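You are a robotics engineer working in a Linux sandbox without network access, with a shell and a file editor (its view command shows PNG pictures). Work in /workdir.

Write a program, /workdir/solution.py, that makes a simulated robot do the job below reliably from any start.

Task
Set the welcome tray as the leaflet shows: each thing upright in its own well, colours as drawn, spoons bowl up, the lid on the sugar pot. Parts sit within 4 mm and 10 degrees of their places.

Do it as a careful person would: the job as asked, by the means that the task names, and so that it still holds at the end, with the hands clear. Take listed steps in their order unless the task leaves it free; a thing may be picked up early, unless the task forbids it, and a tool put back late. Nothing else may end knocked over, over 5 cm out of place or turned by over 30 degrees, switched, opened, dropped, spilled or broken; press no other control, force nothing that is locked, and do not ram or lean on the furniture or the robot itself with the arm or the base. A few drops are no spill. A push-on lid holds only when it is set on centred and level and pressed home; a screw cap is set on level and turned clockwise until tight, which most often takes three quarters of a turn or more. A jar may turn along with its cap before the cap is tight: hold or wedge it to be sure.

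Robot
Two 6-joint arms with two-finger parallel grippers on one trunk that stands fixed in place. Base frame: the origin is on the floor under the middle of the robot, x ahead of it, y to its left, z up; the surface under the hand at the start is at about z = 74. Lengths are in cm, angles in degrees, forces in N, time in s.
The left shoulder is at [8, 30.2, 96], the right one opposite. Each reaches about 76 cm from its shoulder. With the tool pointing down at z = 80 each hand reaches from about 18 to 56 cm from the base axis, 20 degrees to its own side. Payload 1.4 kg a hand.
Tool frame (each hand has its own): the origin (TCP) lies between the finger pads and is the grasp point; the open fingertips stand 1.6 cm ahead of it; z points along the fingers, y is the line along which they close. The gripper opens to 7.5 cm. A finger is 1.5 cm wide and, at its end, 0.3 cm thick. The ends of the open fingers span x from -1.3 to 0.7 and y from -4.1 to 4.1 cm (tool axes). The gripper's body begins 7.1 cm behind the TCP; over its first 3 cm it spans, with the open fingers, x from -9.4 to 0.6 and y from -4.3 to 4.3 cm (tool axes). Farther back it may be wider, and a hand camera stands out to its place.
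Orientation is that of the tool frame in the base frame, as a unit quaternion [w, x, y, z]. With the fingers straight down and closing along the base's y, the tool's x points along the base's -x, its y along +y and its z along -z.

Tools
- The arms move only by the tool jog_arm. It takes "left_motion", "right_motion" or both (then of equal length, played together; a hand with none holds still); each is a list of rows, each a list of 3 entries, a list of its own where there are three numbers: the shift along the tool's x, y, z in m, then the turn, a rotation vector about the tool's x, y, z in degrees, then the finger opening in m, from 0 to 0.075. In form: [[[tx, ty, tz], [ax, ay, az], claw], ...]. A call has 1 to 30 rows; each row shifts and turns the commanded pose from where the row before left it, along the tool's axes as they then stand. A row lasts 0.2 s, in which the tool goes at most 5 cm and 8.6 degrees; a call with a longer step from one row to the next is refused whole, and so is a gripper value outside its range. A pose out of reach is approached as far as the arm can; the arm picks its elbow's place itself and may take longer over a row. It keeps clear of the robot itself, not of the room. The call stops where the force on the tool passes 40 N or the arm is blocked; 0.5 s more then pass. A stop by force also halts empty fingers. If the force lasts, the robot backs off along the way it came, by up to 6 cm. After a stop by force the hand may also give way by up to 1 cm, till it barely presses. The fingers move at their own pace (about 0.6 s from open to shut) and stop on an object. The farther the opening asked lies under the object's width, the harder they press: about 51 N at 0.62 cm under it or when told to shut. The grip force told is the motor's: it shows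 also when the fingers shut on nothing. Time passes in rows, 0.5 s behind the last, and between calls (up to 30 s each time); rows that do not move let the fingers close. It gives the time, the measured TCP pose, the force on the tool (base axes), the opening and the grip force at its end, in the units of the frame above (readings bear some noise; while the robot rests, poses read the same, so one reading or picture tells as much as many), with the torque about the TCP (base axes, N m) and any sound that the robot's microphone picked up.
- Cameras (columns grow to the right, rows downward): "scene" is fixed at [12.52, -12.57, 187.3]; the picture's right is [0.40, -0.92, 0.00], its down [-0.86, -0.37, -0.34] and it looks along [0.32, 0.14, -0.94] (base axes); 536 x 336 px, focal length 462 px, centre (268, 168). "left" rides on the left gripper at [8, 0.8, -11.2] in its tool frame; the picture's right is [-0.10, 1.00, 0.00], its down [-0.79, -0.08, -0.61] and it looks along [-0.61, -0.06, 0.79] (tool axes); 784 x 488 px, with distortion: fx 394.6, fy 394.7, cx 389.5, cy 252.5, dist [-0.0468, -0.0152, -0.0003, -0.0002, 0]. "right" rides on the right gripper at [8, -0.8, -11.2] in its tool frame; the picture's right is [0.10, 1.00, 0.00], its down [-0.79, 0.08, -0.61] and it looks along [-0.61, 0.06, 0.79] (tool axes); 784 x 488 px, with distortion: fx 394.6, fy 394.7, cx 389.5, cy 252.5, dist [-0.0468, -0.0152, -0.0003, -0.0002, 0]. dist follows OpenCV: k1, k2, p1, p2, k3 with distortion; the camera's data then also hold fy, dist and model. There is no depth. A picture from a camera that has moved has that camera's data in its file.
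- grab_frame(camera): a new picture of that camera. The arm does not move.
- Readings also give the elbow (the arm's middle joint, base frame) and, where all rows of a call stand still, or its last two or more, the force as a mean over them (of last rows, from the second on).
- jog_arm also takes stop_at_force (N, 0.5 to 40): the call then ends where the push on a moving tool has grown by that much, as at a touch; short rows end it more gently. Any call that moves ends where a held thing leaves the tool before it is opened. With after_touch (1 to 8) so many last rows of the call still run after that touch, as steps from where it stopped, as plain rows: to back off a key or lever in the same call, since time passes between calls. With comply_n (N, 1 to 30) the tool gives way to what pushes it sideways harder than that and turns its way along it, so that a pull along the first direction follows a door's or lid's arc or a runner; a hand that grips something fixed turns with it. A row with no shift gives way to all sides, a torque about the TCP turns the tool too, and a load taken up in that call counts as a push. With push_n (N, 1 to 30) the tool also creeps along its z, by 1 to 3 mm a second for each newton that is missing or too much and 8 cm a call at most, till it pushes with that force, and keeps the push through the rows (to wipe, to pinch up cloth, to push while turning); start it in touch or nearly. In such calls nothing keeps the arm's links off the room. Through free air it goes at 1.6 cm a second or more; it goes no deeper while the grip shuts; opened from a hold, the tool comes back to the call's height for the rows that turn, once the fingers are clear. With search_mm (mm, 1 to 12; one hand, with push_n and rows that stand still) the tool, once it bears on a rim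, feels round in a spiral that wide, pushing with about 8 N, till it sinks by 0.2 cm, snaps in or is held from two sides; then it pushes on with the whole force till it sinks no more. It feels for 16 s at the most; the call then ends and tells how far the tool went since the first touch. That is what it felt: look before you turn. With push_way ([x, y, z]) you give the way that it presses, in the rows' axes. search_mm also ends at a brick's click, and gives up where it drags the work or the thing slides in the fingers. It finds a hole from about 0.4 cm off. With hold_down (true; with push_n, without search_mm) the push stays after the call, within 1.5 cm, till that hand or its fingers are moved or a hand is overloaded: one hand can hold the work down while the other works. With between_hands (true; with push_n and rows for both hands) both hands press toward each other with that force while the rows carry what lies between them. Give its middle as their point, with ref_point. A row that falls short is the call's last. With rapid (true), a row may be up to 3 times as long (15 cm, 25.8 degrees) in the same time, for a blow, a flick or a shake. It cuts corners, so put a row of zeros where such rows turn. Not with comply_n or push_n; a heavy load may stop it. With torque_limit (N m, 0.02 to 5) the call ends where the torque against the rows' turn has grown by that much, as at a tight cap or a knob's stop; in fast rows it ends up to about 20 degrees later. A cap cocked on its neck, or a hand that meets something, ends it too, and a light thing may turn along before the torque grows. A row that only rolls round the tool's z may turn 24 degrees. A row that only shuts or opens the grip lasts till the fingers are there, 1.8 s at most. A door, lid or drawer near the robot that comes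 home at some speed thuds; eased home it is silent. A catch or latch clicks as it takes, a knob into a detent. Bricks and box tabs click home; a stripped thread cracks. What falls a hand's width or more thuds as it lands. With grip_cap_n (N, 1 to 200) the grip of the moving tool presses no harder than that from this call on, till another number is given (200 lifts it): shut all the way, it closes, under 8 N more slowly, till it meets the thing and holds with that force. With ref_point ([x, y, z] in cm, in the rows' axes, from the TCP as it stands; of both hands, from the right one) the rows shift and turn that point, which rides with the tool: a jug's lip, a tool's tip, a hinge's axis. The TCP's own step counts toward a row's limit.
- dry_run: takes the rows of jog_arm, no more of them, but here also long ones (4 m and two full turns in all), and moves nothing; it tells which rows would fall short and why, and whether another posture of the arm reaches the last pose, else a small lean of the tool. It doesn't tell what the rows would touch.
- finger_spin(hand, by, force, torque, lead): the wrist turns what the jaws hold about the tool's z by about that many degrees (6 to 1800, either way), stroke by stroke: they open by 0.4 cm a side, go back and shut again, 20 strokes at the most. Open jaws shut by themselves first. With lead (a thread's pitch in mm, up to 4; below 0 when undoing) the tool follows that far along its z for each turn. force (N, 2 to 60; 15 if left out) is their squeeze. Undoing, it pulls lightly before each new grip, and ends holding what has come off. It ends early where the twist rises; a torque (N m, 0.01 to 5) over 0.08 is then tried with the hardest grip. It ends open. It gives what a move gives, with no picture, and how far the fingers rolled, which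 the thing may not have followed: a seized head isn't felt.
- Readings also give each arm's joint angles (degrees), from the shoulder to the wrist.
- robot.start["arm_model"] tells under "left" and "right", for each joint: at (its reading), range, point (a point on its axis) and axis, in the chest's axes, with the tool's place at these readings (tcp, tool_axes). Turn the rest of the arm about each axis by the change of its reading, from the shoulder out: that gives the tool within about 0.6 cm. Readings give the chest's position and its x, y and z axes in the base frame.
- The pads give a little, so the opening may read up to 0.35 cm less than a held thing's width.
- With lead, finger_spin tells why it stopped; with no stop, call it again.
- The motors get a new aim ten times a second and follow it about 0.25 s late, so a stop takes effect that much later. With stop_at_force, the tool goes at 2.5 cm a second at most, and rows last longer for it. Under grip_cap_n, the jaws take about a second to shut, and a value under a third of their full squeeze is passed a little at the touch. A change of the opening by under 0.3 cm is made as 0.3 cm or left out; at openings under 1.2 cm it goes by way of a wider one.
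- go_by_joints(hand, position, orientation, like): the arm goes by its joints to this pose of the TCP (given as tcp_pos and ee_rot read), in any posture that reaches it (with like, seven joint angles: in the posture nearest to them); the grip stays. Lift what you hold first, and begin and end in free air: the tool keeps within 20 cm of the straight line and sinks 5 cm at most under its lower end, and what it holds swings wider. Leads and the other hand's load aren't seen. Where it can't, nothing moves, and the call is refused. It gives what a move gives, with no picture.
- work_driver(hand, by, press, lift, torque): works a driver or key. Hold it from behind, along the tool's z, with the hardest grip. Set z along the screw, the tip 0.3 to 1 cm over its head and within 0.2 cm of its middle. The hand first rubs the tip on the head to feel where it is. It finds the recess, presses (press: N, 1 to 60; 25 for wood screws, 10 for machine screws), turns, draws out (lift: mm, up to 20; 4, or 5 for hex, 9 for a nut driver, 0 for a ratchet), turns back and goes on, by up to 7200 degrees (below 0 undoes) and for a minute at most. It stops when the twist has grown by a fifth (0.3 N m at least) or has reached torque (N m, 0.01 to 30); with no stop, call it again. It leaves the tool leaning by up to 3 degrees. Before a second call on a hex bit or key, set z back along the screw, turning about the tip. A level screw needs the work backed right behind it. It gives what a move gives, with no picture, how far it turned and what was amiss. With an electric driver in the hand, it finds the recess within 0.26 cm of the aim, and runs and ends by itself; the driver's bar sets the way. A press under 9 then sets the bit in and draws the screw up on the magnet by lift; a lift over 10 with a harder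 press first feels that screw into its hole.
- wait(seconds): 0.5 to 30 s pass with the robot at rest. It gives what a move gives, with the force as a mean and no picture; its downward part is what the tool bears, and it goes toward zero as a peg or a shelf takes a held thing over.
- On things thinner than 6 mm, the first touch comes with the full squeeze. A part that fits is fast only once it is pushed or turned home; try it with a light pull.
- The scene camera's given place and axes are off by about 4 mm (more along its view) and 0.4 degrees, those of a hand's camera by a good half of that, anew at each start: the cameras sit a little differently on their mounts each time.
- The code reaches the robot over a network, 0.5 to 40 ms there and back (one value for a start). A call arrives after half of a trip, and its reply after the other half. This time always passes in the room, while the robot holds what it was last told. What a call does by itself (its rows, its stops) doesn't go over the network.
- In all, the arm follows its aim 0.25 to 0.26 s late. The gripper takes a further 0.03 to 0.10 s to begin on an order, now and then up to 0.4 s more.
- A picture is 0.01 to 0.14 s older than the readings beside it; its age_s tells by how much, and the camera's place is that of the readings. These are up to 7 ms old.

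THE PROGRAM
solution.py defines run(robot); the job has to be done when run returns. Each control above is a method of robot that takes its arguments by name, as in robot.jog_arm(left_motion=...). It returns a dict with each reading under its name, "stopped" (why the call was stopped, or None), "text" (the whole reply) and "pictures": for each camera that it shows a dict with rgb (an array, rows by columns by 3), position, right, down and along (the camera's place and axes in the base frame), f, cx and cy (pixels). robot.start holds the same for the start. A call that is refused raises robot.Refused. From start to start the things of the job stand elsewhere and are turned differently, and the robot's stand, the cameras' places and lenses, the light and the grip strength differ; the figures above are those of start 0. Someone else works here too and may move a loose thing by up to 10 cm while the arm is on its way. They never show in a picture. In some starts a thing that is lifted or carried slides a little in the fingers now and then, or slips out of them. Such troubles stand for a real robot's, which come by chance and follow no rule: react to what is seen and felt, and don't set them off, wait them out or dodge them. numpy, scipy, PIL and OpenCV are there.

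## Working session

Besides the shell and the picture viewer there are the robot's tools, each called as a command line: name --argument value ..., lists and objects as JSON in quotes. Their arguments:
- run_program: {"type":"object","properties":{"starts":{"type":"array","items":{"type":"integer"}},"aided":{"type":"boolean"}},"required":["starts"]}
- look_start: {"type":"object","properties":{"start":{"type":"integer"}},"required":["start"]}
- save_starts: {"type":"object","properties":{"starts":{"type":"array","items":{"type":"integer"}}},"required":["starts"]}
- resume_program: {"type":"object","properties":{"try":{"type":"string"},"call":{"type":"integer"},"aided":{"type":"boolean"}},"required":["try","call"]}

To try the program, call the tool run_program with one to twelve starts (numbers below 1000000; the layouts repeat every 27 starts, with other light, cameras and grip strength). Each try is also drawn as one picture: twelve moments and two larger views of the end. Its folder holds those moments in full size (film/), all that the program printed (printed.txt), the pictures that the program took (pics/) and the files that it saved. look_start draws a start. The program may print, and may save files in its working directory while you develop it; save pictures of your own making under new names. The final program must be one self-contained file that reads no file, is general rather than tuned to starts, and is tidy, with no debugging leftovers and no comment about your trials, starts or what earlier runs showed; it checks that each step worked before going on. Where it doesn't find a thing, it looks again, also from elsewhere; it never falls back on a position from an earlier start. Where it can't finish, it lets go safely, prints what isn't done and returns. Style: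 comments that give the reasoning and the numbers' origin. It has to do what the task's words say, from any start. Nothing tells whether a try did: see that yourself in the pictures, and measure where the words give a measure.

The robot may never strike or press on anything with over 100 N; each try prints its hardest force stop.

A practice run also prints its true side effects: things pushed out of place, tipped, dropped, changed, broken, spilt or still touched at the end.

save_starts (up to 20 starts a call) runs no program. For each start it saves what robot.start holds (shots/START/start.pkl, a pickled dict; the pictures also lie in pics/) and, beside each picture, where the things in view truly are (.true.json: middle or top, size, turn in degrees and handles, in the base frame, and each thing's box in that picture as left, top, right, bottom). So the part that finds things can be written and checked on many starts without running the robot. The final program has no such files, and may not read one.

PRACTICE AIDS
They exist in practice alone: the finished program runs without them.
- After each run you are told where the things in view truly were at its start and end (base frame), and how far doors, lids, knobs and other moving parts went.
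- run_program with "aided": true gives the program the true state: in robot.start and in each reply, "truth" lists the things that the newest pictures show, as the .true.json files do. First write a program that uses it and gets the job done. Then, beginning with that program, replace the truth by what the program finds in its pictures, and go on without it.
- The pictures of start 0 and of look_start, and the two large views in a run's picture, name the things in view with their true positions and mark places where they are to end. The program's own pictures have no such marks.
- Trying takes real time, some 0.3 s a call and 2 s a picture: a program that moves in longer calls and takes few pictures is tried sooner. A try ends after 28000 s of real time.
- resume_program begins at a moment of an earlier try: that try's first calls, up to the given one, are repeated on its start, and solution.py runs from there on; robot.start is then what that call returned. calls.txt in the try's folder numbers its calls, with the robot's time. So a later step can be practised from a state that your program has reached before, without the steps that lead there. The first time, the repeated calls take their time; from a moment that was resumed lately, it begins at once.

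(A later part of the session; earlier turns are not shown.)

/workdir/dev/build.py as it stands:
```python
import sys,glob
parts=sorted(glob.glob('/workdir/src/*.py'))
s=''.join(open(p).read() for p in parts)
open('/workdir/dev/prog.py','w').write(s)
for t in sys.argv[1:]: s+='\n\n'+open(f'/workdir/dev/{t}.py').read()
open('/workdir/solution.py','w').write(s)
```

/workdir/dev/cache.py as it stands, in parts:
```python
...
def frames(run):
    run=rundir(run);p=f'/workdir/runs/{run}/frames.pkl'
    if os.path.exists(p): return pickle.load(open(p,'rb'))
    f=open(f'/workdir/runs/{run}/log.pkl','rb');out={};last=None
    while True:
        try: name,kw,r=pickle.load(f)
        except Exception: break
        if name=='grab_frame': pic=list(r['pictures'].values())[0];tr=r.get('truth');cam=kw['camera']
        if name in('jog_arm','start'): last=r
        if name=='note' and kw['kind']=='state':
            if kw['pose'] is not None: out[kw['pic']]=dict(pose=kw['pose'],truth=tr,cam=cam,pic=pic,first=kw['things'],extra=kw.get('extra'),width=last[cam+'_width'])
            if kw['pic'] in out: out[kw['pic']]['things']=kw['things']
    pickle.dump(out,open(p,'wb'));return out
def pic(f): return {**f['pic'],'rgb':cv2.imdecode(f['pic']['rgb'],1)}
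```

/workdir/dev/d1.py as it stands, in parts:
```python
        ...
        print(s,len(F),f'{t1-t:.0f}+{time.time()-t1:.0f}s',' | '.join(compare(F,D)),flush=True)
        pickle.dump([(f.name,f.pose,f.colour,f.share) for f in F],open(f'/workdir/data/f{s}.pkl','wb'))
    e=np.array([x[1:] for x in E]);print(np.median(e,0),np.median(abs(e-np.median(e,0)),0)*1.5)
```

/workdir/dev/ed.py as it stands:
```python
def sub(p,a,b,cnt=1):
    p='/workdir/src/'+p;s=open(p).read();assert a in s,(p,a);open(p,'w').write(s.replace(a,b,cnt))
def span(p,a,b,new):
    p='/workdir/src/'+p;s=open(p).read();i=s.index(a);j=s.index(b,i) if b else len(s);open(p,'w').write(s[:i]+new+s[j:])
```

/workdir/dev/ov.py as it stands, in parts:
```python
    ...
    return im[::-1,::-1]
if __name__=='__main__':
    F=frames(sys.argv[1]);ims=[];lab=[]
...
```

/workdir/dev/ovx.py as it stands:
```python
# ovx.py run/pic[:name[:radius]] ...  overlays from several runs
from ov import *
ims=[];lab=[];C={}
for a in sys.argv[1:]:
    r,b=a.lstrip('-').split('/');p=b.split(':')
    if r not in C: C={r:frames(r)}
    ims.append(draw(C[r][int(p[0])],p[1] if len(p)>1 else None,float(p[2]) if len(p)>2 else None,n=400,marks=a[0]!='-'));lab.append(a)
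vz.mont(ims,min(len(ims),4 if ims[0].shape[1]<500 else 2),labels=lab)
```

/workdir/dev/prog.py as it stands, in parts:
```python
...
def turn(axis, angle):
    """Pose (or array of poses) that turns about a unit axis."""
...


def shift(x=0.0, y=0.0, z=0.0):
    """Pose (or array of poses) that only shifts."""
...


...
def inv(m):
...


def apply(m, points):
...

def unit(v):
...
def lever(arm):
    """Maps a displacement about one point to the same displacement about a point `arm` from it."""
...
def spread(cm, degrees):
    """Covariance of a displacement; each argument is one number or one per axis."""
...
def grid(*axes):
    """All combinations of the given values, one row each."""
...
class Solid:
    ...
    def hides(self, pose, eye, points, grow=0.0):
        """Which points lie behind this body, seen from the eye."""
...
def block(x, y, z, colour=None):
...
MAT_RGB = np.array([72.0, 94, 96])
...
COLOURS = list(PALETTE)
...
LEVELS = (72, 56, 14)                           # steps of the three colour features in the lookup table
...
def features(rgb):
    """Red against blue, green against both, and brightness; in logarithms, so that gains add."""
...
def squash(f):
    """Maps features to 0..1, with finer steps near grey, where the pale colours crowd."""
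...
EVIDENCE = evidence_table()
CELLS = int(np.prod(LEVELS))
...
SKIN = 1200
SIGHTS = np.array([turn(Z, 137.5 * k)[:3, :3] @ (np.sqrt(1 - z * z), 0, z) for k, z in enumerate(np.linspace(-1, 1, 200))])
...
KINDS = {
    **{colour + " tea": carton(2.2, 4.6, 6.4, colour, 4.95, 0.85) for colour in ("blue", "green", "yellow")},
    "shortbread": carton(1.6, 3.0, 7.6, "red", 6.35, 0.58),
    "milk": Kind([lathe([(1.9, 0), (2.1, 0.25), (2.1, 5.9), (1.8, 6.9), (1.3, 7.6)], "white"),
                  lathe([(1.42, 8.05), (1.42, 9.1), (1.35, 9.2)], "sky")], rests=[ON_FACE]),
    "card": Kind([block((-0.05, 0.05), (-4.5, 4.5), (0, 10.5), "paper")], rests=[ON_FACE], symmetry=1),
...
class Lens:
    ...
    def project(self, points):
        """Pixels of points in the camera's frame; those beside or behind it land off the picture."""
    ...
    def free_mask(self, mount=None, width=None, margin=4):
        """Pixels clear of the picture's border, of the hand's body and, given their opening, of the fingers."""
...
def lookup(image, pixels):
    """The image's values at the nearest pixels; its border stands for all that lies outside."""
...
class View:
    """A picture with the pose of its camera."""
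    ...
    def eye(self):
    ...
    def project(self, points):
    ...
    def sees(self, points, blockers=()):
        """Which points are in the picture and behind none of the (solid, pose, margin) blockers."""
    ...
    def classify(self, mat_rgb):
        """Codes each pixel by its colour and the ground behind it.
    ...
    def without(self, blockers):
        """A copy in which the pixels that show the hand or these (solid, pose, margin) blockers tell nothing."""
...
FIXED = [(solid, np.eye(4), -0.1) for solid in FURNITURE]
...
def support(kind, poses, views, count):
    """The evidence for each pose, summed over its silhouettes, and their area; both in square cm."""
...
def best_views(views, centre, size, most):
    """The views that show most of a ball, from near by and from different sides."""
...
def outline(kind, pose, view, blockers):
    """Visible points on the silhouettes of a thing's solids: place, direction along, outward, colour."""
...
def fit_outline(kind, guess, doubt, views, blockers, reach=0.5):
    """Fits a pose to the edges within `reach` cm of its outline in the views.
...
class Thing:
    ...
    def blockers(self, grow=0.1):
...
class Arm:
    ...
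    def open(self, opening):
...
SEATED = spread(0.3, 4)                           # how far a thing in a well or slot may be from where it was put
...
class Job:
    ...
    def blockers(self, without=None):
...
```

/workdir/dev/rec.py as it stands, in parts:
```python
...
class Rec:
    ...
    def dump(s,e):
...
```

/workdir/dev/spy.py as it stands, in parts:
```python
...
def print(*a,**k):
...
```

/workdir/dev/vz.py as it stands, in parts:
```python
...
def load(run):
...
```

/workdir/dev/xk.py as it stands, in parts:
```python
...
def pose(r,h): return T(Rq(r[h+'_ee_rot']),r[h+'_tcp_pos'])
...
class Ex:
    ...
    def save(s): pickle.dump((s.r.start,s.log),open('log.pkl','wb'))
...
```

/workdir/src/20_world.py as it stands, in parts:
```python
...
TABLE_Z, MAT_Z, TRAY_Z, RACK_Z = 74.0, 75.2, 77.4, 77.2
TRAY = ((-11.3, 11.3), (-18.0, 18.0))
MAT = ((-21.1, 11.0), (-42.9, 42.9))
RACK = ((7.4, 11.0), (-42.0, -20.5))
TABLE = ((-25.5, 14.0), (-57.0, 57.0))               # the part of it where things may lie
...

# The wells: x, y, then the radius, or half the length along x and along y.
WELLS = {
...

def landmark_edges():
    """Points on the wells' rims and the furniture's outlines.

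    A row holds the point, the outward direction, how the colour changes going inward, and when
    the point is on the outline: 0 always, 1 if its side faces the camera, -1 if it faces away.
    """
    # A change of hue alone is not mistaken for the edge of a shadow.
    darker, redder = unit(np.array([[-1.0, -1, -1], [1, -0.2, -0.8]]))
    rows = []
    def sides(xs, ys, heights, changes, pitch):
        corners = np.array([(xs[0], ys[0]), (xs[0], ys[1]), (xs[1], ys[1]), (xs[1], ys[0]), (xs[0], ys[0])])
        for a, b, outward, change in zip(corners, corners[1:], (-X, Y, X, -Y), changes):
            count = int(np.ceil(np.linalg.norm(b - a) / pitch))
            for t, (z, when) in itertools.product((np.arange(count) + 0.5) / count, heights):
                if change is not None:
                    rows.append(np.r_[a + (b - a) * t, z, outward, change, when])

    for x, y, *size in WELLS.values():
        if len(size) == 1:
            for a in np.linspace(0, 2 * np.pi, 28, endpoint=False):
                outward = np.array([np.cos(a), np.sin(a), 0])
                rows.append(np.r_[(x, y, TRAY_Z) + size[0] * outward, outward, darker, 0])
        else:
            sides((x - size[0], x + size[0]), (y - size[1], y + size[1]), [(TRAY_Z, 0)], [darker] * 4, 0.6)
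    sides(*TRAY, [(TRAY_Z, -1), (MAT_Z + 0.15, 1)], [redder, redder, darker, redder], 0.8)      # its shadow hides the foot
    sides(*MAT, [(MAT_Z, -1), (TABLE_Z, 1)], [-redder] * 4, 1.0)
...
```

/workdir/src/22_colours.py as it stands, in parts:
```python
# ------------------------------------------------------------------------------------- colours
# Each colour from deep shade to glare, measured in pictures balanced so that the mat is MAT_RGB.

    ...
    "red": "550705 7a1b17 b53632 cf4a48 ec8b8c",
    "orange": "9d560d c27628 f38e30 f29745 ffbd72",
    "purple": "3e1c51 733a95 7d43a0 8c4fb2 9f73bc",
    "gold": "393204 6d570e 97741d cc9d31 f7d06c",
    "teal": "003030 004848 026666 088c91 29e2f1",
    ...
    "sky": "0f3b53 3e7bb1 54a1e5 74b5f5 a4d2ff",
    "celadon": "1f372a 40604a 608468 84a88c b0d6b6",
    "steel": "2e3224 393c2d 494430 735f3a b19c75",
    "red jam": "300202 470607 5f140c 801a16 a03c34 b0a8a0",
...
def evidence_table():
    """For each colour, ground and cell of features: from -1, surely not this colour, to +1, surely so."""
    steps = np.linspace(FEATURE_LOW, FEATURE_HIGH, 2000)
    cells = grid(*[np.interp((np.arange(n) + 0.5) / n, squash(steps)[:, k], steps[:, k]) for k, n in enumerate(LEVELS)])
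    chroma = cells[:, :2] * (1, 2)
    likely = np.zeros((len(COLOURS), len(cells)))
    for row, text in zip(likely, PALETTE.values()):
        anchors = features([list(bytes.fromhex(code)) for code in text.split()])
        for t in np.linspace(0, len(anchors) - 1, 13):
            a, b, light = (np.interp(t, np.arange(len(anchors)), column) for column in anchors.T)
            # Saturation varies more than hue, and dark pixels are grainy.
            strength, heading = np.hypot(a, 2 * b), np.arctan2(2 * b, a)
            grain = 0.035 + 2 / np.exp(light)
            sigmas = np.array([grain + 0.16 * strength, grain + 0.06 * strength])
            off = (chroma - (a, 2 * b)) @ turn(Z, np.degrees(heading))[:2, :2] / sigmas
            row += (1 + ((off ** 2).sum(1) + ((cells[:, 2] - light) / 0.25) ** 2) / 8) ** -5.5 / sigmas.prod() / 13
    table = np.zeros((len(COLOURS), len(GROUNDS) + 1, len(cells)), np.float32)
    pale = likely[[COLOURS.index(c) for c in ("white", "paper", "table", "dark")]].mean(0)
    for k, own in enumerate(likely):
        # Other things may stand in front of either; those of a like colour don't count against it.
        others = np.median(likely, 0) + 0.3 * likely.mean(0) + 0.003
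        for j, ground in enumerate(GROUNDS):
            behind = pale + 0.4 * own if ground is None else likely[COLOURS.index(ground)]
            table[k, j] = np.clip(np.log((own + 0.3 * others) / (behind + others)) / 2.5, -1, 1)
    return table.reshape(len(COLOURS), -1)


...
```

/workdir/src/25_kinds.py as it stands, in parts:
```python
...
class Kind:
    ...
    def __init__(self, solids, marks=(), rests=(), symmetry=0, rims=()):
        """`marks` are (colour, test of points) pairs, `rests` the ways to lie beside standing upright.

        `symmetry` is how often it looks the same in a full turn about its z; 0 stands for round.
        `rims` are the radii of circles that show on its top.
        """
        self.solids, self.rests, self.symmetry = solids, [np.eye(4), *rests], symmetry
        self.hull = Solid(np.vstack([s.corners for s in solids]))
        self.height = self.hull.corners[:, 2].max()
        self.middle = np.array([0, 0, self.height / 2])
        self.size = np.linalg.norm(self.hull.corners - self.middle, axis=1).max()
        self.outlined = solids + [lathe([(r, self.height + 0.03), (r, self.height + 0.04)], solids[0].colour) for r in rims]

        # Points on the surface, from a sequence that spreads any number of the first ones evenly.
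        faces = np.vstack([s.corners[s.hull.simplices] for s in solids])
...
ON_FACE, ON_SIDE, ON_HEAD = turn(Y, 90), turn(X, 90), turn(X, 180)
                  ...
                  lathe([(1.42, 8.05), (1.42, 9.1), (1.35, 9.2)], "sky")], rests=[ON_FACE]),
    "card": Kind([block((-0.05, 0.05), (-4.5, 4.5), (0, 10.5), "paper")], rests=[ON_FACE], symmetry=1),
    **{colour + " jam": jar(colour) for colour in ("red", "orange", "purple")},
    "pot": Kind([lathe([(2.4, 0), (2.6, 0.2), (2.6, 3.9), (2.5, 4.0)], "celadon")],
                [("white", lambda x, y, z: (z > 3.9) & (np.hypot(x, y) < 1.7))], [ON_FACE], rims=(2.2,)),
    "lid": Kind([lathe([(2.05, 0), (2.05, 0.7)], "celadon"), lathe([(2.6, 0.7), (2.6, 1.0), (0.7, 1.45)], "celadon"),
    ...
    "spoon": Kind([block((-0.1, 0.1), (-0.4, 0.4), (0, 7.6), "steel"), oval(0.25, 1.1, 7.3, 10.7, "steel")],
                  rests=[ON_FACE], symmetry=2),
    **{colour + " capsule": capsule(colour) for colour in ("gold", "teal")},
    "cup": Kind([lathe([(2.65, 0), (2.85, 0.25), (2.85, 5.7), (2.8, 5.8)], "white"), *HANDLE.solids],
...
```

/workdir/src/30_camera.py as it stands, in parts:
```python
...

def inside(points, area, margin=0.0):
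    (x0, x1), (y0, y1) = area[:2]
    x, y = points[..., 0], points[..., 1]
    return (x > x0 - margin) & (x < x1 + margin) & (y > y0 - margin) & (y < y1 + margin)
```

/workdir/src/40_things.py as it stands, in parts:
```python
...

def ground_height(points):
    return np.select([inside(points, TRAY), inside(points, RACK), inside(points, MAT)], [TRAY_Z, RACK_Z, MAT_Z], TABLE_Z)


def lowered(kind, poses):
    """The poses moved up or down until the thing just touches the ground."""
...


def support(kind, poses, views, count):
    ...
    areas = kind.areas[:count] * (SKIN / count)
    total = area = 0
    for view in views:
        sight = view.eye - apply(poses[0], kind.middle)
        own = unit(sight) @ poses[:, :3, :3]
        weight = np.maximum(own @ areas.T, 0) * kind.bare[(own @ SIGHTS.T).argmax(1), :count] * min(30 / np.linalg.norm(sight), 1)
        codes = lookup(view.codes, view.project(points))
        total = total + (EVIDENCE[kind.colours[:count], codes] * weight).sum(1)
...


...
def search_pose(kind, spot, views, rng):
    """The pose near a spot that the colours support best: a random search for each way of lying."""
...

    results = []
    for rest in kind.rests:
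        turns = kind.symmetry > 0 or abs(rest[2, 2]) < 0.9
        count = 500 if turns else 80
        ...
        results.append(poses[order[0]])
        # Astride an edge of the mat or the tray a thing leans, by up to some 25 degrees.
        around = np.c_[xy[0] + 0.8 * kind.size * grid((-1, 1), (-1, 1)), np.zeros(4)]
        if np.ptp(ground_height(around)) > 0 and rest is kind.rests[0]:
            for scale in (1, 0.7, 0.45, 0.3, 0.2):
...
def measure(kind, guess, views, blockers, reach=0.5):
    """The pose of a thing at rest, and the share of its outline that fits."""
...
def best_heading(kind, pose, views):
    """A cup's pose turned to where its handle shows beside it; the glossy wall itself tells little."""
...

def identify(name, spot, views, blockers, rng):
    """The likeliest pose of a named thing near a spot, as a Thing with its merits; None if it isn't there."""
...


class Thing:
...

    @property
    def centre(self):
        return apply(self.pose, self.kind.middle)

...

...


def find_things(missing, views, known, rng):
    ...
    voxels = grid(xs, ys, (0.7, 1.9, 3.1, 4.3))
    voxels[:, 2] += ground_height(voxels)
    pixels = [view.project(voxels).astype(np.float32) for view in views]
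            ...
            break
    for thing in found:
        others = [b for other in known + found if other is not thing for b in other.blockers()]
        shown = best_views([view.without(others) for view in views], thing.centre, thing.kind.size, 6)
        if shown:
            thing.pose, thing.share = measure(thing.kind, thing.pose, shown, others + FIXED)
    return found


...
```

```bash
cd /workdir/dev; export OMP_NUM_THREADS=1; cat > mk2.py <<'E'
# small dataset of the sound part of runs: data/r{run}.pkl
from cache import *
for r,n in (('016_start0',165),('016_start2',216),('016_start5',200)):
    F=frames(r);pickle.dump({k:v for k,v in F.items() if k<=n},open(f'/workdir/data/r{r}.pkl','wb'))
E
python mk2.py; rm ../runs/016_start*/frames.pkl
cat > c5.py <<'E'
# pixel colours of well-fitted things in close views
from prog import *
from cache import pic
import pickle,sys,glob
MOUNT={}
def views(F):
    m={}
    for k,f in F.items():
        p=pic(f);sg=1 if f['cam']=='left' else -1
        mount=np.eye(4);mount[:3]=np.c_[unit(np.array([-.1*sg,.995,0])),unit(np.array([-.789,-.079*sg,-.609])),unit(np.array([-.606,-.061*sg,.793])),[8,.8*sg,-11.2]]
        v=View(p,f['pose'],mount,f['width']);v.free=v.lens.free_mask(mount,f['width'],9);v.mat=m[f['cam']]=v.classify(m.get(f['cam']));v.k=k
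        yield f,v
if __name__=='__main__':
  rows=[]
  for i,r in enumerate(sorted(glob.glob('/workdir/data/r0*.pkl'))):
    for f,v in views(pickle.load(open(r,'rb'))):
        T=[Thing(a,p) for a,p,_ in f['things']]
        for th in T:
            if np.linalg.norm(th.centre-v.eye)>32: continue
            ob=[b for o in T if o is not th for b in o.blockers(.2)]+FIXED
            P=apply(th.pose,th.kind.points[:400]);s=v.eye-th.centre;own=unit(s)@th.pose[:3,:3]
            w=np.maximum(th.kind.areas[:400]@own,0)*th.kind.bare[(SIGHTS@own).argmax(),:400];vis=v.sees(P,ob)&(w>.3*w.max())
            if vis.sum()<.4*(w>.3*w.max()).sum(): continue
            p,_,sh=fit_outline(th.kind,th.pose,spread(.15,1),[v],ob,.3)
            if sh<.5: continue
            u=v.project(apply(p,th.kind.points[:400][vis]));c=lookup(v.codes,u);col=th.kind.colours[:400][vis]
            ft=features(lookup(cv2.GaussianBlur(v.rgb,(3,3),0),u))+(features(MAT_RGB)-features(v.mat))*(1,1,.5)
            rows.append(np.c_[np.full(len(u),i),np.full(len(u),list(KINDS).index(th.name)),col,c//CELLS,ft,EVIDENCE[col,c]])
  np.save('/workdir/data/col2.npy',np.vstack(rows))
E
python build.py; time python c5.py
cat > c6.py <<'E'
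from prog import *
R=np.load('/workdir/data/col2.npy')
def rgb(f): 
    g=f[2]+2*f[1]/3;m=f[2]-f[1]/3;return '%02x%02x%02x'%tuple((np.exp([m+f[0]/2,g,m-f[0]/2])-8).clip(0,255).astype(int))
cell=np.ravel_multi_index(tuple((squash(R[:,4:7].astype(np.float32))*LEVELS).astype(int).T),LEVELS,mode='clip')
names=list(KINDS)
for k,n in enumerate(names):
    i=R[:,1]==k;col=R[i,2].astype(int)
    if not i.any(): continue
    e=EVIDENCE[col,(R[i,3]*CELLS).astype(int)+cell[i]];o=f'{n} '+' '.join(f'{e[R[i,0]==s].mean():.2f}' for s in np.unique(R[i,0]))
    for c in np.unique(col):
        bad=(col==c)&(e<0)
        if bad.sum()>.06*len(e):
            _,l,C=cv2.kmeans((R[i][bad,4:7]*(3,6,1)).astype(np.float32),4,None,(1,20,0),3,2)
            o+=f' | {COLOURS[c]} '+' '.join(f'{rgb(C[j]/(3,6,1))}:{(l==j).sum()/len(e):.2f}' for j in np.argsort(C[:,2]))
    print(o)
E
python c6.py
```

```text
blue tea 0.70 0.56 0.49 | blue 0d0b1a:0.01 042413:0.00 42250a:0.00 665f60:0.06
green tea 0.59 0.64 0.72 | green 141703:0.01 04221b:0.00 351d07:0.00 6a6e5e:0.05
yellow tea 0.70 0.72 0.54 | yellow 241b01:0.02 231905:0.01 6b5b32:0.02 9a8c66:0.03
shortbread 0.77 0.77 0.65
milk 0.63 0.64 0.52 | white 20160a:0.01 2a241b:0.02 667785:0.05 867b6c:0.06
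card 0.50 0.40 0.42
red jam 0.69 0.61 0.49 | red jam 4a1702:0.06 3b0620:0.00 4b220a:0.03 463b36:0.05
orange jam 0.43 0.64 0.63 | orange 4e2401:0.01 8c4e00:0.04 b27748:0.03 c09d8b:0.04 | orange jam 462007:0.01 5a3a23:0.02 4b3a2b:0.03 675d4f:0.03
purple jam 0.57 0.44 0.52 | purple jam 220503:0.03 2a1104:0.05 09111b:0.07 40372e:0.08
pot 0.12 -0.07 -0.22 | celadon 48351a:0.06 514c33:0.26 3a564f:0.04 6c6f6b:0.15
lid 0.70 0.76 | celadon 071402:0.00 132924:0.01 393c26:0.00 8ca8a4:0.07
spoon 0.06 -0.08 0.02 | steel 330502:0.00 442b0c:0.06 5d5c4f:0.30 725f43:0.11
gold capsule 0.86 0.92 0.36 | gold 271a02:0.00 515339:0.01 aa9258:0.02 cdc08f:0.04
teal capsule 0.82 0.93 0.91
cup 0.49 0.46 0.31 | white 0d284c:0.01 213134:0.07 4c5c5d:0.14 7e755e:0.02
real	1m1.930s
user	1m1.624s
sys	0m1.082s
```

```bash
cd /workdir/dev; export OMP_NUM_THREADS=1; sed -i "s|    run=rundir(run);p=f'/workdir/runs/{run}/frames.pkl'|    run=rundir(run);p=f'/workdir/data/r{run}.pkl'|; s|    pickle.dump(out,open(p,'wb'));return out|    return out|" cache.py; grep -n " pic 9[5-9]\| pic 100" ../runs/016_start2/log.txt; python ovx.py 2/97 2/98 2/99 5/163
```

```text
414: 434   pic 95 right 68/0.28 d0.07,0.15 235/0.94 d0.16,0.24
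417: 437   pic 96 right 372/0.75 d0.04,0.08
427: 449   pic 97 right 33/0.52 d0.02,0.03
428: 452   pic 98 right 25/0.44 d0.03,0.06 25/0.44 d0.04,0.08
429: 455   pic 99 right 341/0.77 d0.06,0.13
430: 458   pic 100 right 101/0.69 d0.04,0.08
```

View /tmp/a.png

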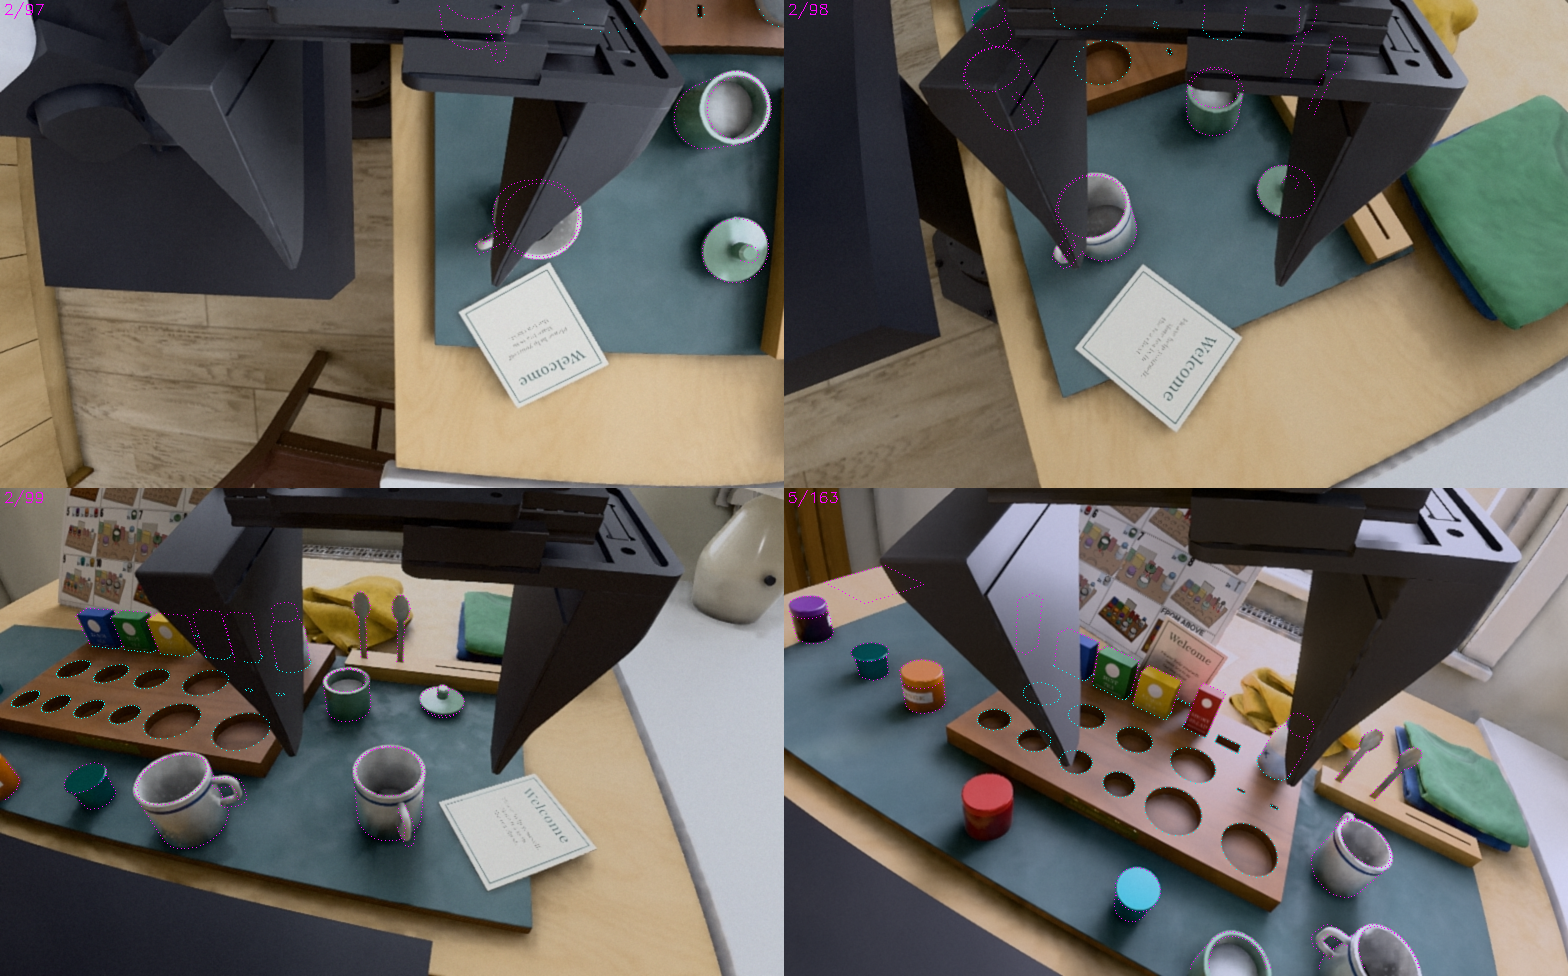

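```bash
cd /workdir/dev; export OMP_NUM_THREADS=1; python - <<'E'
from ov import *
np.set_printoptions(precision=2,suppress=True)
f=frames('2')[99];v=View(pic(f),f['pose']);T=[Thing(a,p) for a,p,_ in f['things']]
print(v.eye)
for t in T:
    if 'tea' in t.name.split():
        P=apply(t.pose,t.kind.points[:50]);print(t.name,t.centre,[(o.name,int(s.hides(p,v.eye,P,0).sum())) for o in T if o is not t for s,p,g in o.blockers() if s.hides(p,v.eye,P,0).any()],[int(s.hides(p,v.eye,P,g).sum()) for s,p,g in FIXED],len(outline(t.kind,t.pose,v,[])[0]))
print([(t.name,t.centre) for t in T if t.name=='card'])
E
```

```text
[-33.9  -35.4  104.29]
blue tea [ 6.02 14.31 78.97] [('green tea', 3)] [20, 0, 0] 45
yellow tea [ 6.13  2.67 78.98] [] [20, 0, 0] 47
green tea [ 6.07  8.38 79.  ] [('yellow tea', 1)] [20, 0, 0] 46
[]
```

```bash
cd /workdir/dev; export OMP_NUM_THREADS=1; python - <<'E'
from c5 import *
from cache import frames
np.set_printoptions(precision=2,suppress=True)
F=frames('2');V=[v for f,v in views({k:F[k] for k in (97,98,99,100)})];T=[Thing(a,p) for a,p,_ in F[99]['things']]
th=[t for t in T if t.name=='blue tea'][0];others=[b for o in T if o is not th for b in o.blockers()]
B=best_views([v.without(others) for v in V],th.centre,.7*th.kind.size,4);print([v.k for v in B],[v.project(th.centre) for v in V])
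for v in B: print(v.k,fit_outline(th.kind,th.pose,SEATED,[v],others+FIXED,.4)[2],support(th.kind,th.pose[None],[v],SKIN))
E
```

```text
[] [array([-33.37, 926.51]), array([433.88, 614.73]), array([679.05, 341.94]), array([997.74, 226.9 ])]
```

```bash
cd /workdir/dev; export OMP_NUM_THREADS=1; cp -r ../src /workdir/data/src_ctx3; python - <<'E'
from ed import *
# ---- world
span('20_world.py','# The wells: x, y, then','def landmark_edges','''# The wells in the leaflet's order: x, y, depth, then the radius, or half the length along x and along y.
WELLS = {
    "blue tea": (6.05, 14.2, 1.6, 1.2, 2.4), "green tea": (6.05, 8.4, 1.6, 1.2, 2.4), "yellow tea": (6.05, 2.6, 1.6, 1.2, 2.4),
    "shortbread 1": (6.05, -3.6, 1.6, 0.9, 1.6), "shortbread 2": (6.05, -8.0, 1.6, 0.9, 1.6), "milk": (6.05, -14.2, 1.6, 2.2),
    "card": (10.25, 2.0, 0.9, 0.16, 4.6),
    "red jam": (-0.75, 14.2, 1.4, 2.1), "orange jam": (-0.75, 8.0, 1.4, 2.1), "purple jam": (-0.75, 1.8, 1.4, 2.1),
    "pot": (-0.15, -5.4, 1.2, 2.7), "spoon 1": (-0.55, -11.4, 1.8, 0.2, 0.48), "spoon 2": (-0.55, -15.4, 1.8, 0.2, 0.48),
    "gold capsule 1": (-7.55, 15.2, 1.2, 1.63), "teal capsule 1": (-7.55, 10.2, 1.2, 1.63),
    "gold capsule 2": (-7.55, 5.2, 1.2, 1.63), "teal capsule 2": (-7.55, 0.2, 1.2, 1.63),
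    "cup 1": (-7.35, -5.8, 1.2, 2.92), "cup 2": (-7.35, -14.0, 1.2, 2.92),
}
# The rack's slots, in which the spoons and the card stand at first.
SLOTS = {"spoon 3": (9.27, -22.75, 1.6, 0.2, 0.48), "spoon 4": (9.27, -27.55, 1.6, 0.2, 0.48), "card 2": (9.07, -36.75, 1.6, 0.16, 4.6)}
STEPS = [step for well in WELLS for step in ((well, "lid") if well == "pot" else (well,))]

# Where a thing stands when it is seated, and how deep below the rim.  The cups' handles point to
# the robot.  The lid's plug reaches 0.7 cm into the pot, which is 4 cm high.
SEATS = {name: (shift(x, y, rim - depth) @ turn(Z, 180 * ("cup" in name)), depth)
         for holes, rim in ((WELLS, TRAY_Z), (SLOTS, RACK_Z)) for name, (x, y, depth, *_) in holes.items()}
SEATS["lid"] = (SEATS["pot"][0] @ shift(z=4.0 - 0.7), 0.7)


def sort_of(seat):
    return seat.rstrip(" 1234")


def inside(points, area, margin=0.0):
    (x0, x1), (y0, y1) = area[:2]
    x, y = points[..., 0], points[..., 1]
    return (x > x0 - margin) & (x < x1 + margin) & (y > y0 - margin) & (y < y1 + margin)


def height_maps():
    """The furniture's height for each millimetre of the table: with the holes closed, and open.

    The holes are made 2.5 mm wider all round, so that a roughly known thing still sinks in.
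    """
    xs, ys = (np.arange(low + 0.05, high, 0.1) for low, high in TABLE)
    points = grid(xs, ys).reshape(len(xs), len(ys), 2)
    tops = np.select([inside(points, TRAY), inside(points, RACK), inside(points, MAT)], [TRAY_Z, RACK_Z, MAT_Z], TABLE_Z)
    floors = tops.copy()
    for x, y, depth, *size in [*WELLS.values(), *SLOTS.values()]:
        off = abs(points - (x, y))
        floors[((off - size).max(-1) if len(size) == 2 else np.linalg.norm(off, axis=-1) - size[0]) < 0.25] -= depth
    return tops, floors


TOPS, FLOORS = height_maps()


def ground_height(points, heights=FLOORS):
    i, j = (np.clip((points[..., k] - TABLE[k][0]) * 10, 0, heights.shape[k] - 1).astype(int) for k in (0, 1))
    return heights[i, j]


''')
sub('20_world.py','for x, y, *size in WELLS.values():','for x, y, _, *size in WELLS.values():')
span('30_camera.py','\n\ndef inside(','', '')
span('40_things.py','def ground_height','def lowered','')
# ---- colours
sub('22_colours.py','# Each colour from deep shade to glare, measured in pictures balanced so that the mat is MAT_RGB.','# Each colour from deep shade to full light, measured in pictures balanced so that the mat is\n# MAT_RGB.  After a comma come its shades under glare or where it mirrors the wood.')
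sub('22_colours.py','f29745 ffbd72"','f29745 ffbd72, b27748 d8a488"')
sub('22_colours.py','cc9d31 f7d06c"','cc9d31 f7d06c, aa9258 cdc08f"')
sub('22_colours.py','84a88c b0d6b6",','84a88c b0d6b6, 40604a 505434",\n    "sugar": "40604a 608468 6c706c 999a9a e0e0dc",')
sub('22_colours.py','735f3a b19c75"','735f3a b19c75, 442b0c 725f43 5d5c4f 8a8a84"')
sub('22_colours.py','''        anchors = features([list(bytes.fromhex(code)) for code in text.split()])
        for t in np.linspace(0, len(anchors) - 1, 13):
            a, b, light = (np.interp(t, np.arange(len(anchors)), column) for column in anchors.T)
''','''        chains = [features([list(bytes.fromhex(code)) for code in chain.split()]) for chain in text.split(",")]
        shades = [[np.interp(t, np.arange(len(chain)), column) for column in chain.T]
                  for chain in chains for t in np.linspace(0, len(chain) - 1, 3 * len(chain) - 2)]
        for a, b, light in shades:
''')
sub('22_colours.py','/ sigmas.prod() / 13','/ sigmas.prod() / len(shades)')
# ---- kinds
sub('25_kinds.py','[("white", lambda x, y, z: (z > 3.9) & (np.hypot(x, y) < 1.7))]','[("sugar", lambda x, y, z: (z > 3.9) & (np.hypot(x, y) < 2.2))]')
sub('25_kinds.py','block((-0.05, 0.05), (-4.5, 4.5)','block((-0.1, 0.1), (-4.5, 4.5)')
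sub('25_kinds.py','''rests=[ON_FACE], symmetry=2),
    **{colour + " capsule"''','''rests=[ON_FACE], symmetry=1),
    **{colour + " capsule"''')
sub('25_kinds.py','''        self.middle = np.array([0, 0, self.height / 2])
''','''        self.middle = np.array([0, 0, self.height / 2])
        self.stands = np.ptp(self.hull.corners[:, 0]) > 1          # a flatter thing falls over
''')
# ---- things
sub('40_things.py','''    total = area = 0
''','''    exposed = points[..., 2] > ground_height(points, TOPS) - 0.1
    total = area = 0
''')
sub('40_things.py',"* min(30 / np.linalg.norm(sight), 1)\n","* exposed\n        weight *= min(30 / np.linalg.norm(sight), 1)\n")
sub('40_things.py','voxels[:, 2] += ground_height(voxels)','voxels[:, 2] += ground_height(voxels, TOPS)')
sub('40_things.py','''    for rest in kind.rests:
        turns =''','''    for rest in kind.rests[not kind.stands:]:
        turns =''')
sub('40_things.py','''        if np.ptp(ground_height(around)) > 0 and rest is kind.rests[0]:''','''        if inside(xy[0], TRAY) or np.ptp(ground_height(around)) > 0:''')
sub('40_things.py',"# Astride an edge of the mat or the tray a thing leans, by up to some 25 degrees.","# Astride an edge of the mat, the tray or a well a thing leans, by up to some 25 degrees.")
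span('40_things.py','def identify','    @property\n    def centre','''def seats_near(name, point, reach):
    return [seat for seat, (pose, _) in SEATS.items() if sort_of(seat) == name and np.linalg.norm(pose[:2, 3] - point[:2]) < reach]


def examine(name, guess, views, blockers, reach=0.5):
    """The thing as the views show it near a guess, with how well its outline and its colours fit."""
    kind = KINDS[name]
    thing = Thing(name, guess)
    if name == "cup":
        thing.pose = best_heading(kind, measure(kind, guess, views, blockers, reach)[0], views)
    thing.pose, thing.share = measure(kind, thing.pose, views, blockers, reach)
    for seat in seats_near(name, guess[:3, 3], 1.8) if guess[2, 2] > 0.9 else ():
        heading = np.degrees(np.arctan2(*(inv(SEATS[seat][0]) @ thing.pose)[1::-1, 0]))
        if kind.symmetry and name != "cup":
            heading = 180 * round(heading / 180) * kind.stands
        # The play of a well is 1 mm; a flat thing leans in its slot.
        carry = lever(kind.middle)
        doubt = carry @ spread(0.12, (1.2, 1.2, 3) if kind.stands else 3) @ carry.T
        pose, _, share = fit_outline(kind, SEATS[seat][0] @ turn(Z, heading), doubt, views, blockers, 0.4)
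        if share > thing.share - 0.12 or not (kind.stands or thing.share > 0.6):
            thing.pose, thing.share, thing.seat = pose, share, seat
    (thing.evidence,), (thing.shown,) = support(kind, thing.pose[None], views, SKIN)
    return thing


def identify(name, spot, views, blockers, rng):
    """The likeliest pose of a named thing near a spot, as a Thing with its merit; None if it isn't there."""
    kind = KINDS[name]
    poses = search_pose(kind, spot, views, rng)
    total, area = support(kind, poses, views, SKIN)
    guesses = list(poses[(total > 0.8 * total.max()) & (total > 0.15 * (area + 5))])
    best = None
    for guess in guesses + [SEATS[seat][0] for seat in seats_near(name, spot, 4)]:
        thing = examine(name, guess, views, blockers)
        # Things stand far more often than they lie, and lie far more often than they stand on their heads.
        thing.merit = thing.evidence / len(views) * (0.5 + thing.share) * np.interp(thing.pose[2, 2], (-1, 0, 0.8), (0.75, 0.92, 1))
        if inside(thing.centre, TABLE) and thing.colour > 0.1 and thing.share > 0.25 and (not best or thing.merit > best.merit):
            best = thing
    return best


class Thing:
    def __init__(self, name, pose, seat=None):
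        self.name, self.kind, self.pose = name, KINDS[name], pose
        self.seat = seat                  # the well or slot in which it stands
        self.share = 0.0                  # of its outline that lies on edges
        self.evidence = self.shown = 0.0  # for its colours, and the area that they were seen on

    @property
    def colour(self):
        return self.evidence / (self.shown + 4)

''')
sub('40_things.py','''    for thing in found:
        others = [b for other in known + found if other is not thing for b in other.blockers()]
        shown = best_views([view.without(others) for view in views], thing.centre, thing.kind.size, 6)
        if shown:
            thing.pose, thing.share = measure(thing.kind, thing.pose, shown, others + FIXED)
    return found''','''    for k, thing in enumerate(found):
        others = [b for other in known + found if other is not thing for b in other.blockers()]
        shown = best_views([view.without(others) for view in views], thing.centre, thing.kind.size, 6)
        if shown:
            found[k] = examine(thing.name, thing.pose, shown, others + FIXED)
    return found''')
E
python build.py; (python d1.py 0 1 3 4 6 7 9 > /tmp/d1a.txt 2>&1 &  python d1.py 12 13 15 16 17 19 > /tmp/d1b.txt 2>&1; wait); cat /tmp/d1a.txt /tmp/d1b.txt | cut -c1-700
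```

```text
0 17 1+38s green tea e[-0.8   0.26  0.  ] tilt 0/0 yaw 10 m0.63 s0.59 | yellow tea e[-0.96  0.28  0.  ] tilt 0/0 yaw -3 m0.65 s0.60 | shortbread e[-0.97  0.33  0.01] tilt 0/0 yaw 4 m0.73 s0.59 | shortbread e[-0.88  0.22  0.01] tilt 0/0 yaw 0 m0.77 s0.68 | red jam e[-0.89  0.28  0.01] tilt 0/0 yaw 0 m0.71 s0.60 | gold capsule e[-0.88  0.22  0.01] tilt 0/0 yaw 0 m0.86 s0.72 | teal capsule e[-1.06  0.19  0.  ] tilt 0/0 yaw 0 m0.67 s0.58 | gold capsule e[-0.9   0.31  0.01] tilt 0/0 yaw 0 m0.71 s0.62 | teal capsule e[-0.8   0.29  0.08] tilt 3/0 yaw 0 m0.77 s0.79 | [lid [-16.7 -26.   76.6] t0 m0.47 s0.84] | [pot [-17.9 -18.3  77.2] t0 m0.40 s0.77]
1 17 1+32s [lid [  4.5 -39.4  76.6] t0 m0.49 s0.83] | [pot [-18.9 -11.6  77.2] t0 m0.53 s0.77]
3 17 1+30s green tea e[ 0.18  0.22 -0.  ] tilt 90/90 yaw 0 m0.47 s0.34 | teal capsule e[-0.76  0.3   0.  ] tilt 0/0 yaw 0 m0.78 s0.56 | [lid [ -3.4 -42.5  76.6] t0 m0.57 s0.63] | [pot [  4.6 -38.8  77.2] t0 m0.29 s0.47]
4 17 1+24s cup e[-0.28 -0.04 -0.44] tilt 12/22 yaw 1 m0.63 s0.56 | [pot [-21.7  -5.2  76.9] t24 m0.69 s0.75] | [lid [  0.2 -28.9  76.6] t0 m0.52 s0.85]
6 17 1+30s [lid [  1.2 -33.3  76.6] t0 m0.54 s0.77] | [pot [ -9.9 -24.2  77.2] t0 m0.39 s0.72]
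7 17 1+31s blue tea e[-0.79  0.54  0.01] tilt 0/0 yaw 4 m0.63 s0.60 | shortbread e[-0.77  0.06 -0.  ] tilt 0/0 yaw -2 m0.70 s0.66 | shortbread e[-0.83  0.23 -0.01] tilt 90/90 yaw 0 m0.76 s0.86 | purple jam e[-0.39  0.31  0.01] tilt 0/0 yaw 0 m0.60 s0.48 | gold capsule e[-0.82  0.25  0.01] tilt 0/0 yaw 0 m0.82 s0.68 | teal capsule e[-0.55  0.31 -0.  ] tilt 180/88 yaw 0 m0.34 s0.53 | gold capsule e[-0.87  0.19  0.05] tilt 84/84 yaw 0 m0.75 s0.71 | [pot [-10.2 -38.6  77.2] t0 m0.54 s0.74] | [lid [-17.  -17.1  76.6] t0 m0.22 s0.79]
9 17 1+35s [lid [ -4.  -25.1  76.6] t0 m0.55 s0.83] | [pot [-16.9 -12.5  77.2] t0 m0.19 s0.75]
[-0.33  0.29 -0.    0.04  0.    0.71  0.71] [0.07 0.04 0.02 0.03 0.   0.13 0.13]
12 17 1+44s purple jam e[-0.47  0.67 -0.01] tilt 90/90 yaw 0 m0.10 s0.46 | cup e[-0.83  2.05  0.11] tilt 0/21 yaw 90 m0.44 s0.36 | lid e[-0.08  0.34 -0.01] tilt 23/32 yaw 0 m0.60 s0.53
13 17 1+26s gold capsule e[-0.49  0.14  0.15] tilt 84/89 yaw 0 m0.57 s0.68 | [pot [-15.6 -39.5  77.2] t0 m0.43 s0.64] | [lid [ -0.8 -37.2  76.6] t0 m0.21 s0.95]
15 17 1+30s green tea e[-0.45  0.71 -0.  ] tilt 90/90 yaw 0 m0.47 s0.51 | milk e[-0.33  0.31  0.01] tilt 0/0 yaw 0 m0.18 s0.85 | gold capsule e[-0.33  0.48 -0.01] tilt 0/0 yaw 0 m0.67 s0.45 | gold capsule e[-9.23 10.58 -0.01] tilt 0/0 yaw 0 m0.67 s0.45 | cup e[-0.32  0.33  0.16] tilt 21/22 yaw -2 m0.28 s0.78 | [lid [ -0.5 -43.9  76. ] t32 m0.72 s0.70] | [gold capsule [  6.5 -35.   78.5] t150 m0.62 s0.58] | [pot [ -6.5 -23.6  77.2] t0 m0.42 s0.73]
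16 17 1+29s purple jam e[-0.45  0.22 -0.  ] tilt 90/90 yaw 0 m0.30 s0.74 | [lid [-21.5 -13.9  76.2] t39 m0.73 s0.85] | [pot [  0.5 -34.3  77.2] t0 m0.59 s0.72]
17 17 1+27s red jam e[-0.35  0.44 -0.01] tilt 90/90 yaw 0 m0.16 s0.50 | [lid [  1.  -37.9  76.6] t0 m0.44 s0.84] | [pot [ -9.4 -37.5  77.2] t0 m0.25 s0.71]
19 16 1+33s shortbread e[-29.27  -6.32   0.01] tilt 0/0 yaw -2 m0.84 s0.87 | cup e[-0.51 -0.67 -0.58] tilt 89/22 yaw 118 m0.51 s0.42 | [lid [-18.7 -24.2  76.6] t0 m0.54 s0.76]
[-0.34  0.31 -0.    0.04  0.    0.68  0.73] [0.07 0.05 0.02 0.03 0.   0.17 0.11]
```

```bash
cd /workdir/dev; export OMP_NUM_THREADS=1; mkdir -p /tmp/old && cp *.py /tmp/old/ && cat ../data/src_ctx3/*.py > /tmp/old/prog.py && cd /tmp/old && sed -i "s|/workdir/data/f{s}.pkl|/tmp/old/f{s}.pkl|" d1.py && (python d1.py 0 7 3 > /tmp/d1a.txt 2>&1 &  python d1.py 12 15 19 > /tmp/d1b.txt 2>&1; wait); cat /tmp/d1a.txt /tmp/d1b.txt | cut -c1-600; cat /workdir/dev/tr.py; grep found /workdir/runs/016_start0/log.txt | cut -c1-100 | head -20
```

```text
0 17 1+32s green tea e[-0.91  0.22  0.  ] tilt 0/0 yaw 7 m0.48 s0.58 | yellow tea e[-0.96  0.28  0.  ] tilt 0/0 yaw -3 m0.63 s0.61 | shortbread e[-0.97  0.33  0.01] tilt 0/0 yaw 4 m0.76 s0.58 | shortbread e[-0.88  0.22  0.01] tilt 0/0 yaw 0 m0.76 s0.67 | red jam e[-0.89  0.28  0.01] tilt 0/0 yaw 0 m0.69 s0.61 | purple jam e[-0.4   0.2   0.01] tilt 0/0 yaw 0 m0.45 s0.46 | gold capsule e[-0.88  0.21  0.01] tilt 0/0 yaw 0 m0.82 s0.71 | teal capsule e[-1.05  0.19  0.  ] tilt 0/0 yaw 0 m0.69 s0.58 | gold capsule e[-0.89  0.31  0.01] tilt 0/0 yaw 0 m0.70 s0.61 | teal capsule e[-0.8   0.29  0.07] til
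7 17 1+30s blue tea e[-0.8   0.53  0.01] tilt 0/0 yaw 3 m0.56 s0.59 | shortbread e[-0.76  0.06 -0.  ] tilt 0/0 yaw -2 m0.69 s0.67 | shortbread e[-0.83  0.23 -0.01] tilt 90/90 yaw 0 m0.76 s0.87 | purple jam e[-0.39  0.31  0.01] tilt 0/0 yaw 0 m0.61 s0.48 | gold capsule e[-0.81  0.25  0.01] tilt 0/0 yaw 0 m0.79 s0.66 | teal capsule e[-0.58  0.44  0.  ] tilt 180/88 yaw 0 m0.31 s0.57 | gold capsule e[-0.87  0.2   0.05] tilt 84/84 yaw 0 m0.74 s0.70 | [pot [-10.2 -38.6  77.2] t0 m0.33 s0.74] | [lid [-17.  -17.1  76.6] t0 m0.27 s0.81]
3 17 1+30s green tea e[0.11 0.16 0.  ] tilt 90/90 yaw 0 m0.47 s0.30 | [lid [ -3.4 -42.5  76.6] t0 m0.63 s0.63] | [pot [  4.2 -38.7  77.2] t0 m0.28 s0.65]
[-0.39  0.29  0.01  0.04  0.    0.69  0.67] [0.14 0.05 0.01 0.04 0.   0.1  0.08]
12 17 1+31s purple jam e[-0.46  0.67 -0.01] tilt 90/90 yaw 0 m0.17 s0.48 | cup e[-0.98  1.5  -0.12] tilt 27/21 yaw 86 m0.43 s0.56 | lid e[0.27 0.33 0.31] tilt 20/32 yaw 0 m0.52 s0.42
15 17 1+26s green tea e[-0.37  0.78  0.  ] tilt 90/90 yaw 0 m0.47 s0.44 | milk e[-0.33  0.31  0.01] tilt 0/0 yaw 0 m0.22 s0.84 | gold capsule e[-9.26 10.29  0.03] tilt 4/0 yaw 0 m0.52 s0.57 | cup e[-0.88  0.77  0.07] tilt 19/22 yaw -42 m0.28 s0.55 | [lid [ -0.6 -43.9  76.2] t28 m0.68 s0.63] | [gold capsule [  6.4 -34.9  78.4] t84 m0.50 s0.56] | [pot [ -6.5 -23.6  77.2] t0 m0.36 s0.72]
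19 16 1+32s shortbread e[-29.27  -6.32   0.01] tilt 0/0 yaw -2 m0.83 s0.86 | cup e[-0.15 -1.46  0.56] tilt 25/22 yaw -167 m0.57 s0.47 | [lid [-18.7 -24.2  76.6] t0 m0.64 s0.76]
[-0.34  0.31 -0.    0.05  0.    0.64  0.74] [0.06 0.05 0.02 0.04 0.   0.17 0.14]
from crops import *
NAME={'blue tea carton':'blue tea','green tea carton':'green tea','yellow tea carton':'yellow tea','shortbread packet':'shortbread','small milk bottle':'milk','mini red jam jar':'red jam','mini orange jam jar':'orange jam','mini purple jam jar':'purple jam','gold coffee capsule':'gold capsule','teal coffee capsule':'teal capsule','blue rimmed cup':'cup','coffee spoon':'spoon','green sugar pot':'pot','sugar pot lid':'lid','welcome card':'card'}
def upright_pose(t):
    k=NAME[t['name']];K=KINDS[k]
    return shift(*t['p'])@turn(Z,t['yaw']+(0 if k=='cup' else 90))@shift(0,0,-K.height/2)
  83  found spoon [  9.27 -22.75  80.95] c0.00 s0.00 err[ 0.02 -0.02  0.05] tilt 0/1
  83  found spoon [  9.27 -27.55  80.95] c0.00 s0.00 err[ 0.02 -4.82  0.05] tilt 0/1
  83  found card [  9.07 -36.75  80.85] c0.00 s0.00 
  83  found shortbread [ 1.85 39.86 79.02] c0.87 s0.97 err[0.   0.09 0.02] tilt 0/0
  83  found shortbread [-10.46  40.64  79.01] c0.87 s0.95 err[-0.01  0.07  0.01] tilt 0/0
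  83  found teal capsule [-19.36  28.11  76.69] c0.80 s0.94 err[-0.01  0.04 -0.01] tilt 0/0
  83  found blue tea [ 8.35 23.4  78.41] c0.75 s0.99 err[-0.    0.03  0.01] tilt 0/0
  83  found gold capsule [-15.47  42.16  76.73] c0.69 s0.92 err[-0.02 -0.01  0.03] tilt 3/0
  83  found red jam [-11.06  33.32  77.38] c0.83 s0.78 err[-0.01  0.05 -0.02] tilt 0/0
  83  found orange jam [-10.77  23.52  77.38] c0.75 s0.81 err[-0.02  0.05 -0.02] tilt 0/0
  83  found milk [ 0.95 21.81 79.8 ] c0.60 s0.98 err[ 0.    0.04 -0.  ] tilt 0/0
  83  found teal capsule [-4.19 40.69 76.69] c0.70 s0.92 err[-0.04  0.02 -0.01] tilt 0/0
  83  found gold capsule [ 2.32 31.49 76.71] c0.64 s0.97 err[-0.03  0.02  0.01] tilt 0/0
  83  found yellow tea [ 9.38 33.55 78.4 ] c0.61 s0.94 err[ 0.03  0.08 -0.  ] tilt 0/0
  83  found green tea [ 7.25 42.45 78.41] c0.60 s0.97 err[-0.    0.08  0.01] tilt 0/0
  83  found purple jam [-5.57 34.37 77.42] c0.61 s0.73 err[-0.02 -0.    0.02] tilt 0/0
  83  found cup [ -3.99 -39.28  78.11] c0.63 s0.68 err[0.01 0.02 0.01] tilt 0/0
  83  found cup [-19.65   3.32  78.14] c0.53 s0.77 err[-0.01  0.01  0.04] tilt 0/0
  83  found lid [-16.64 -25.99  76.57] c0.48 s0.81 
  83  found pot [-17.84 -18.27  77.21] c0.20 s0.71 
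```

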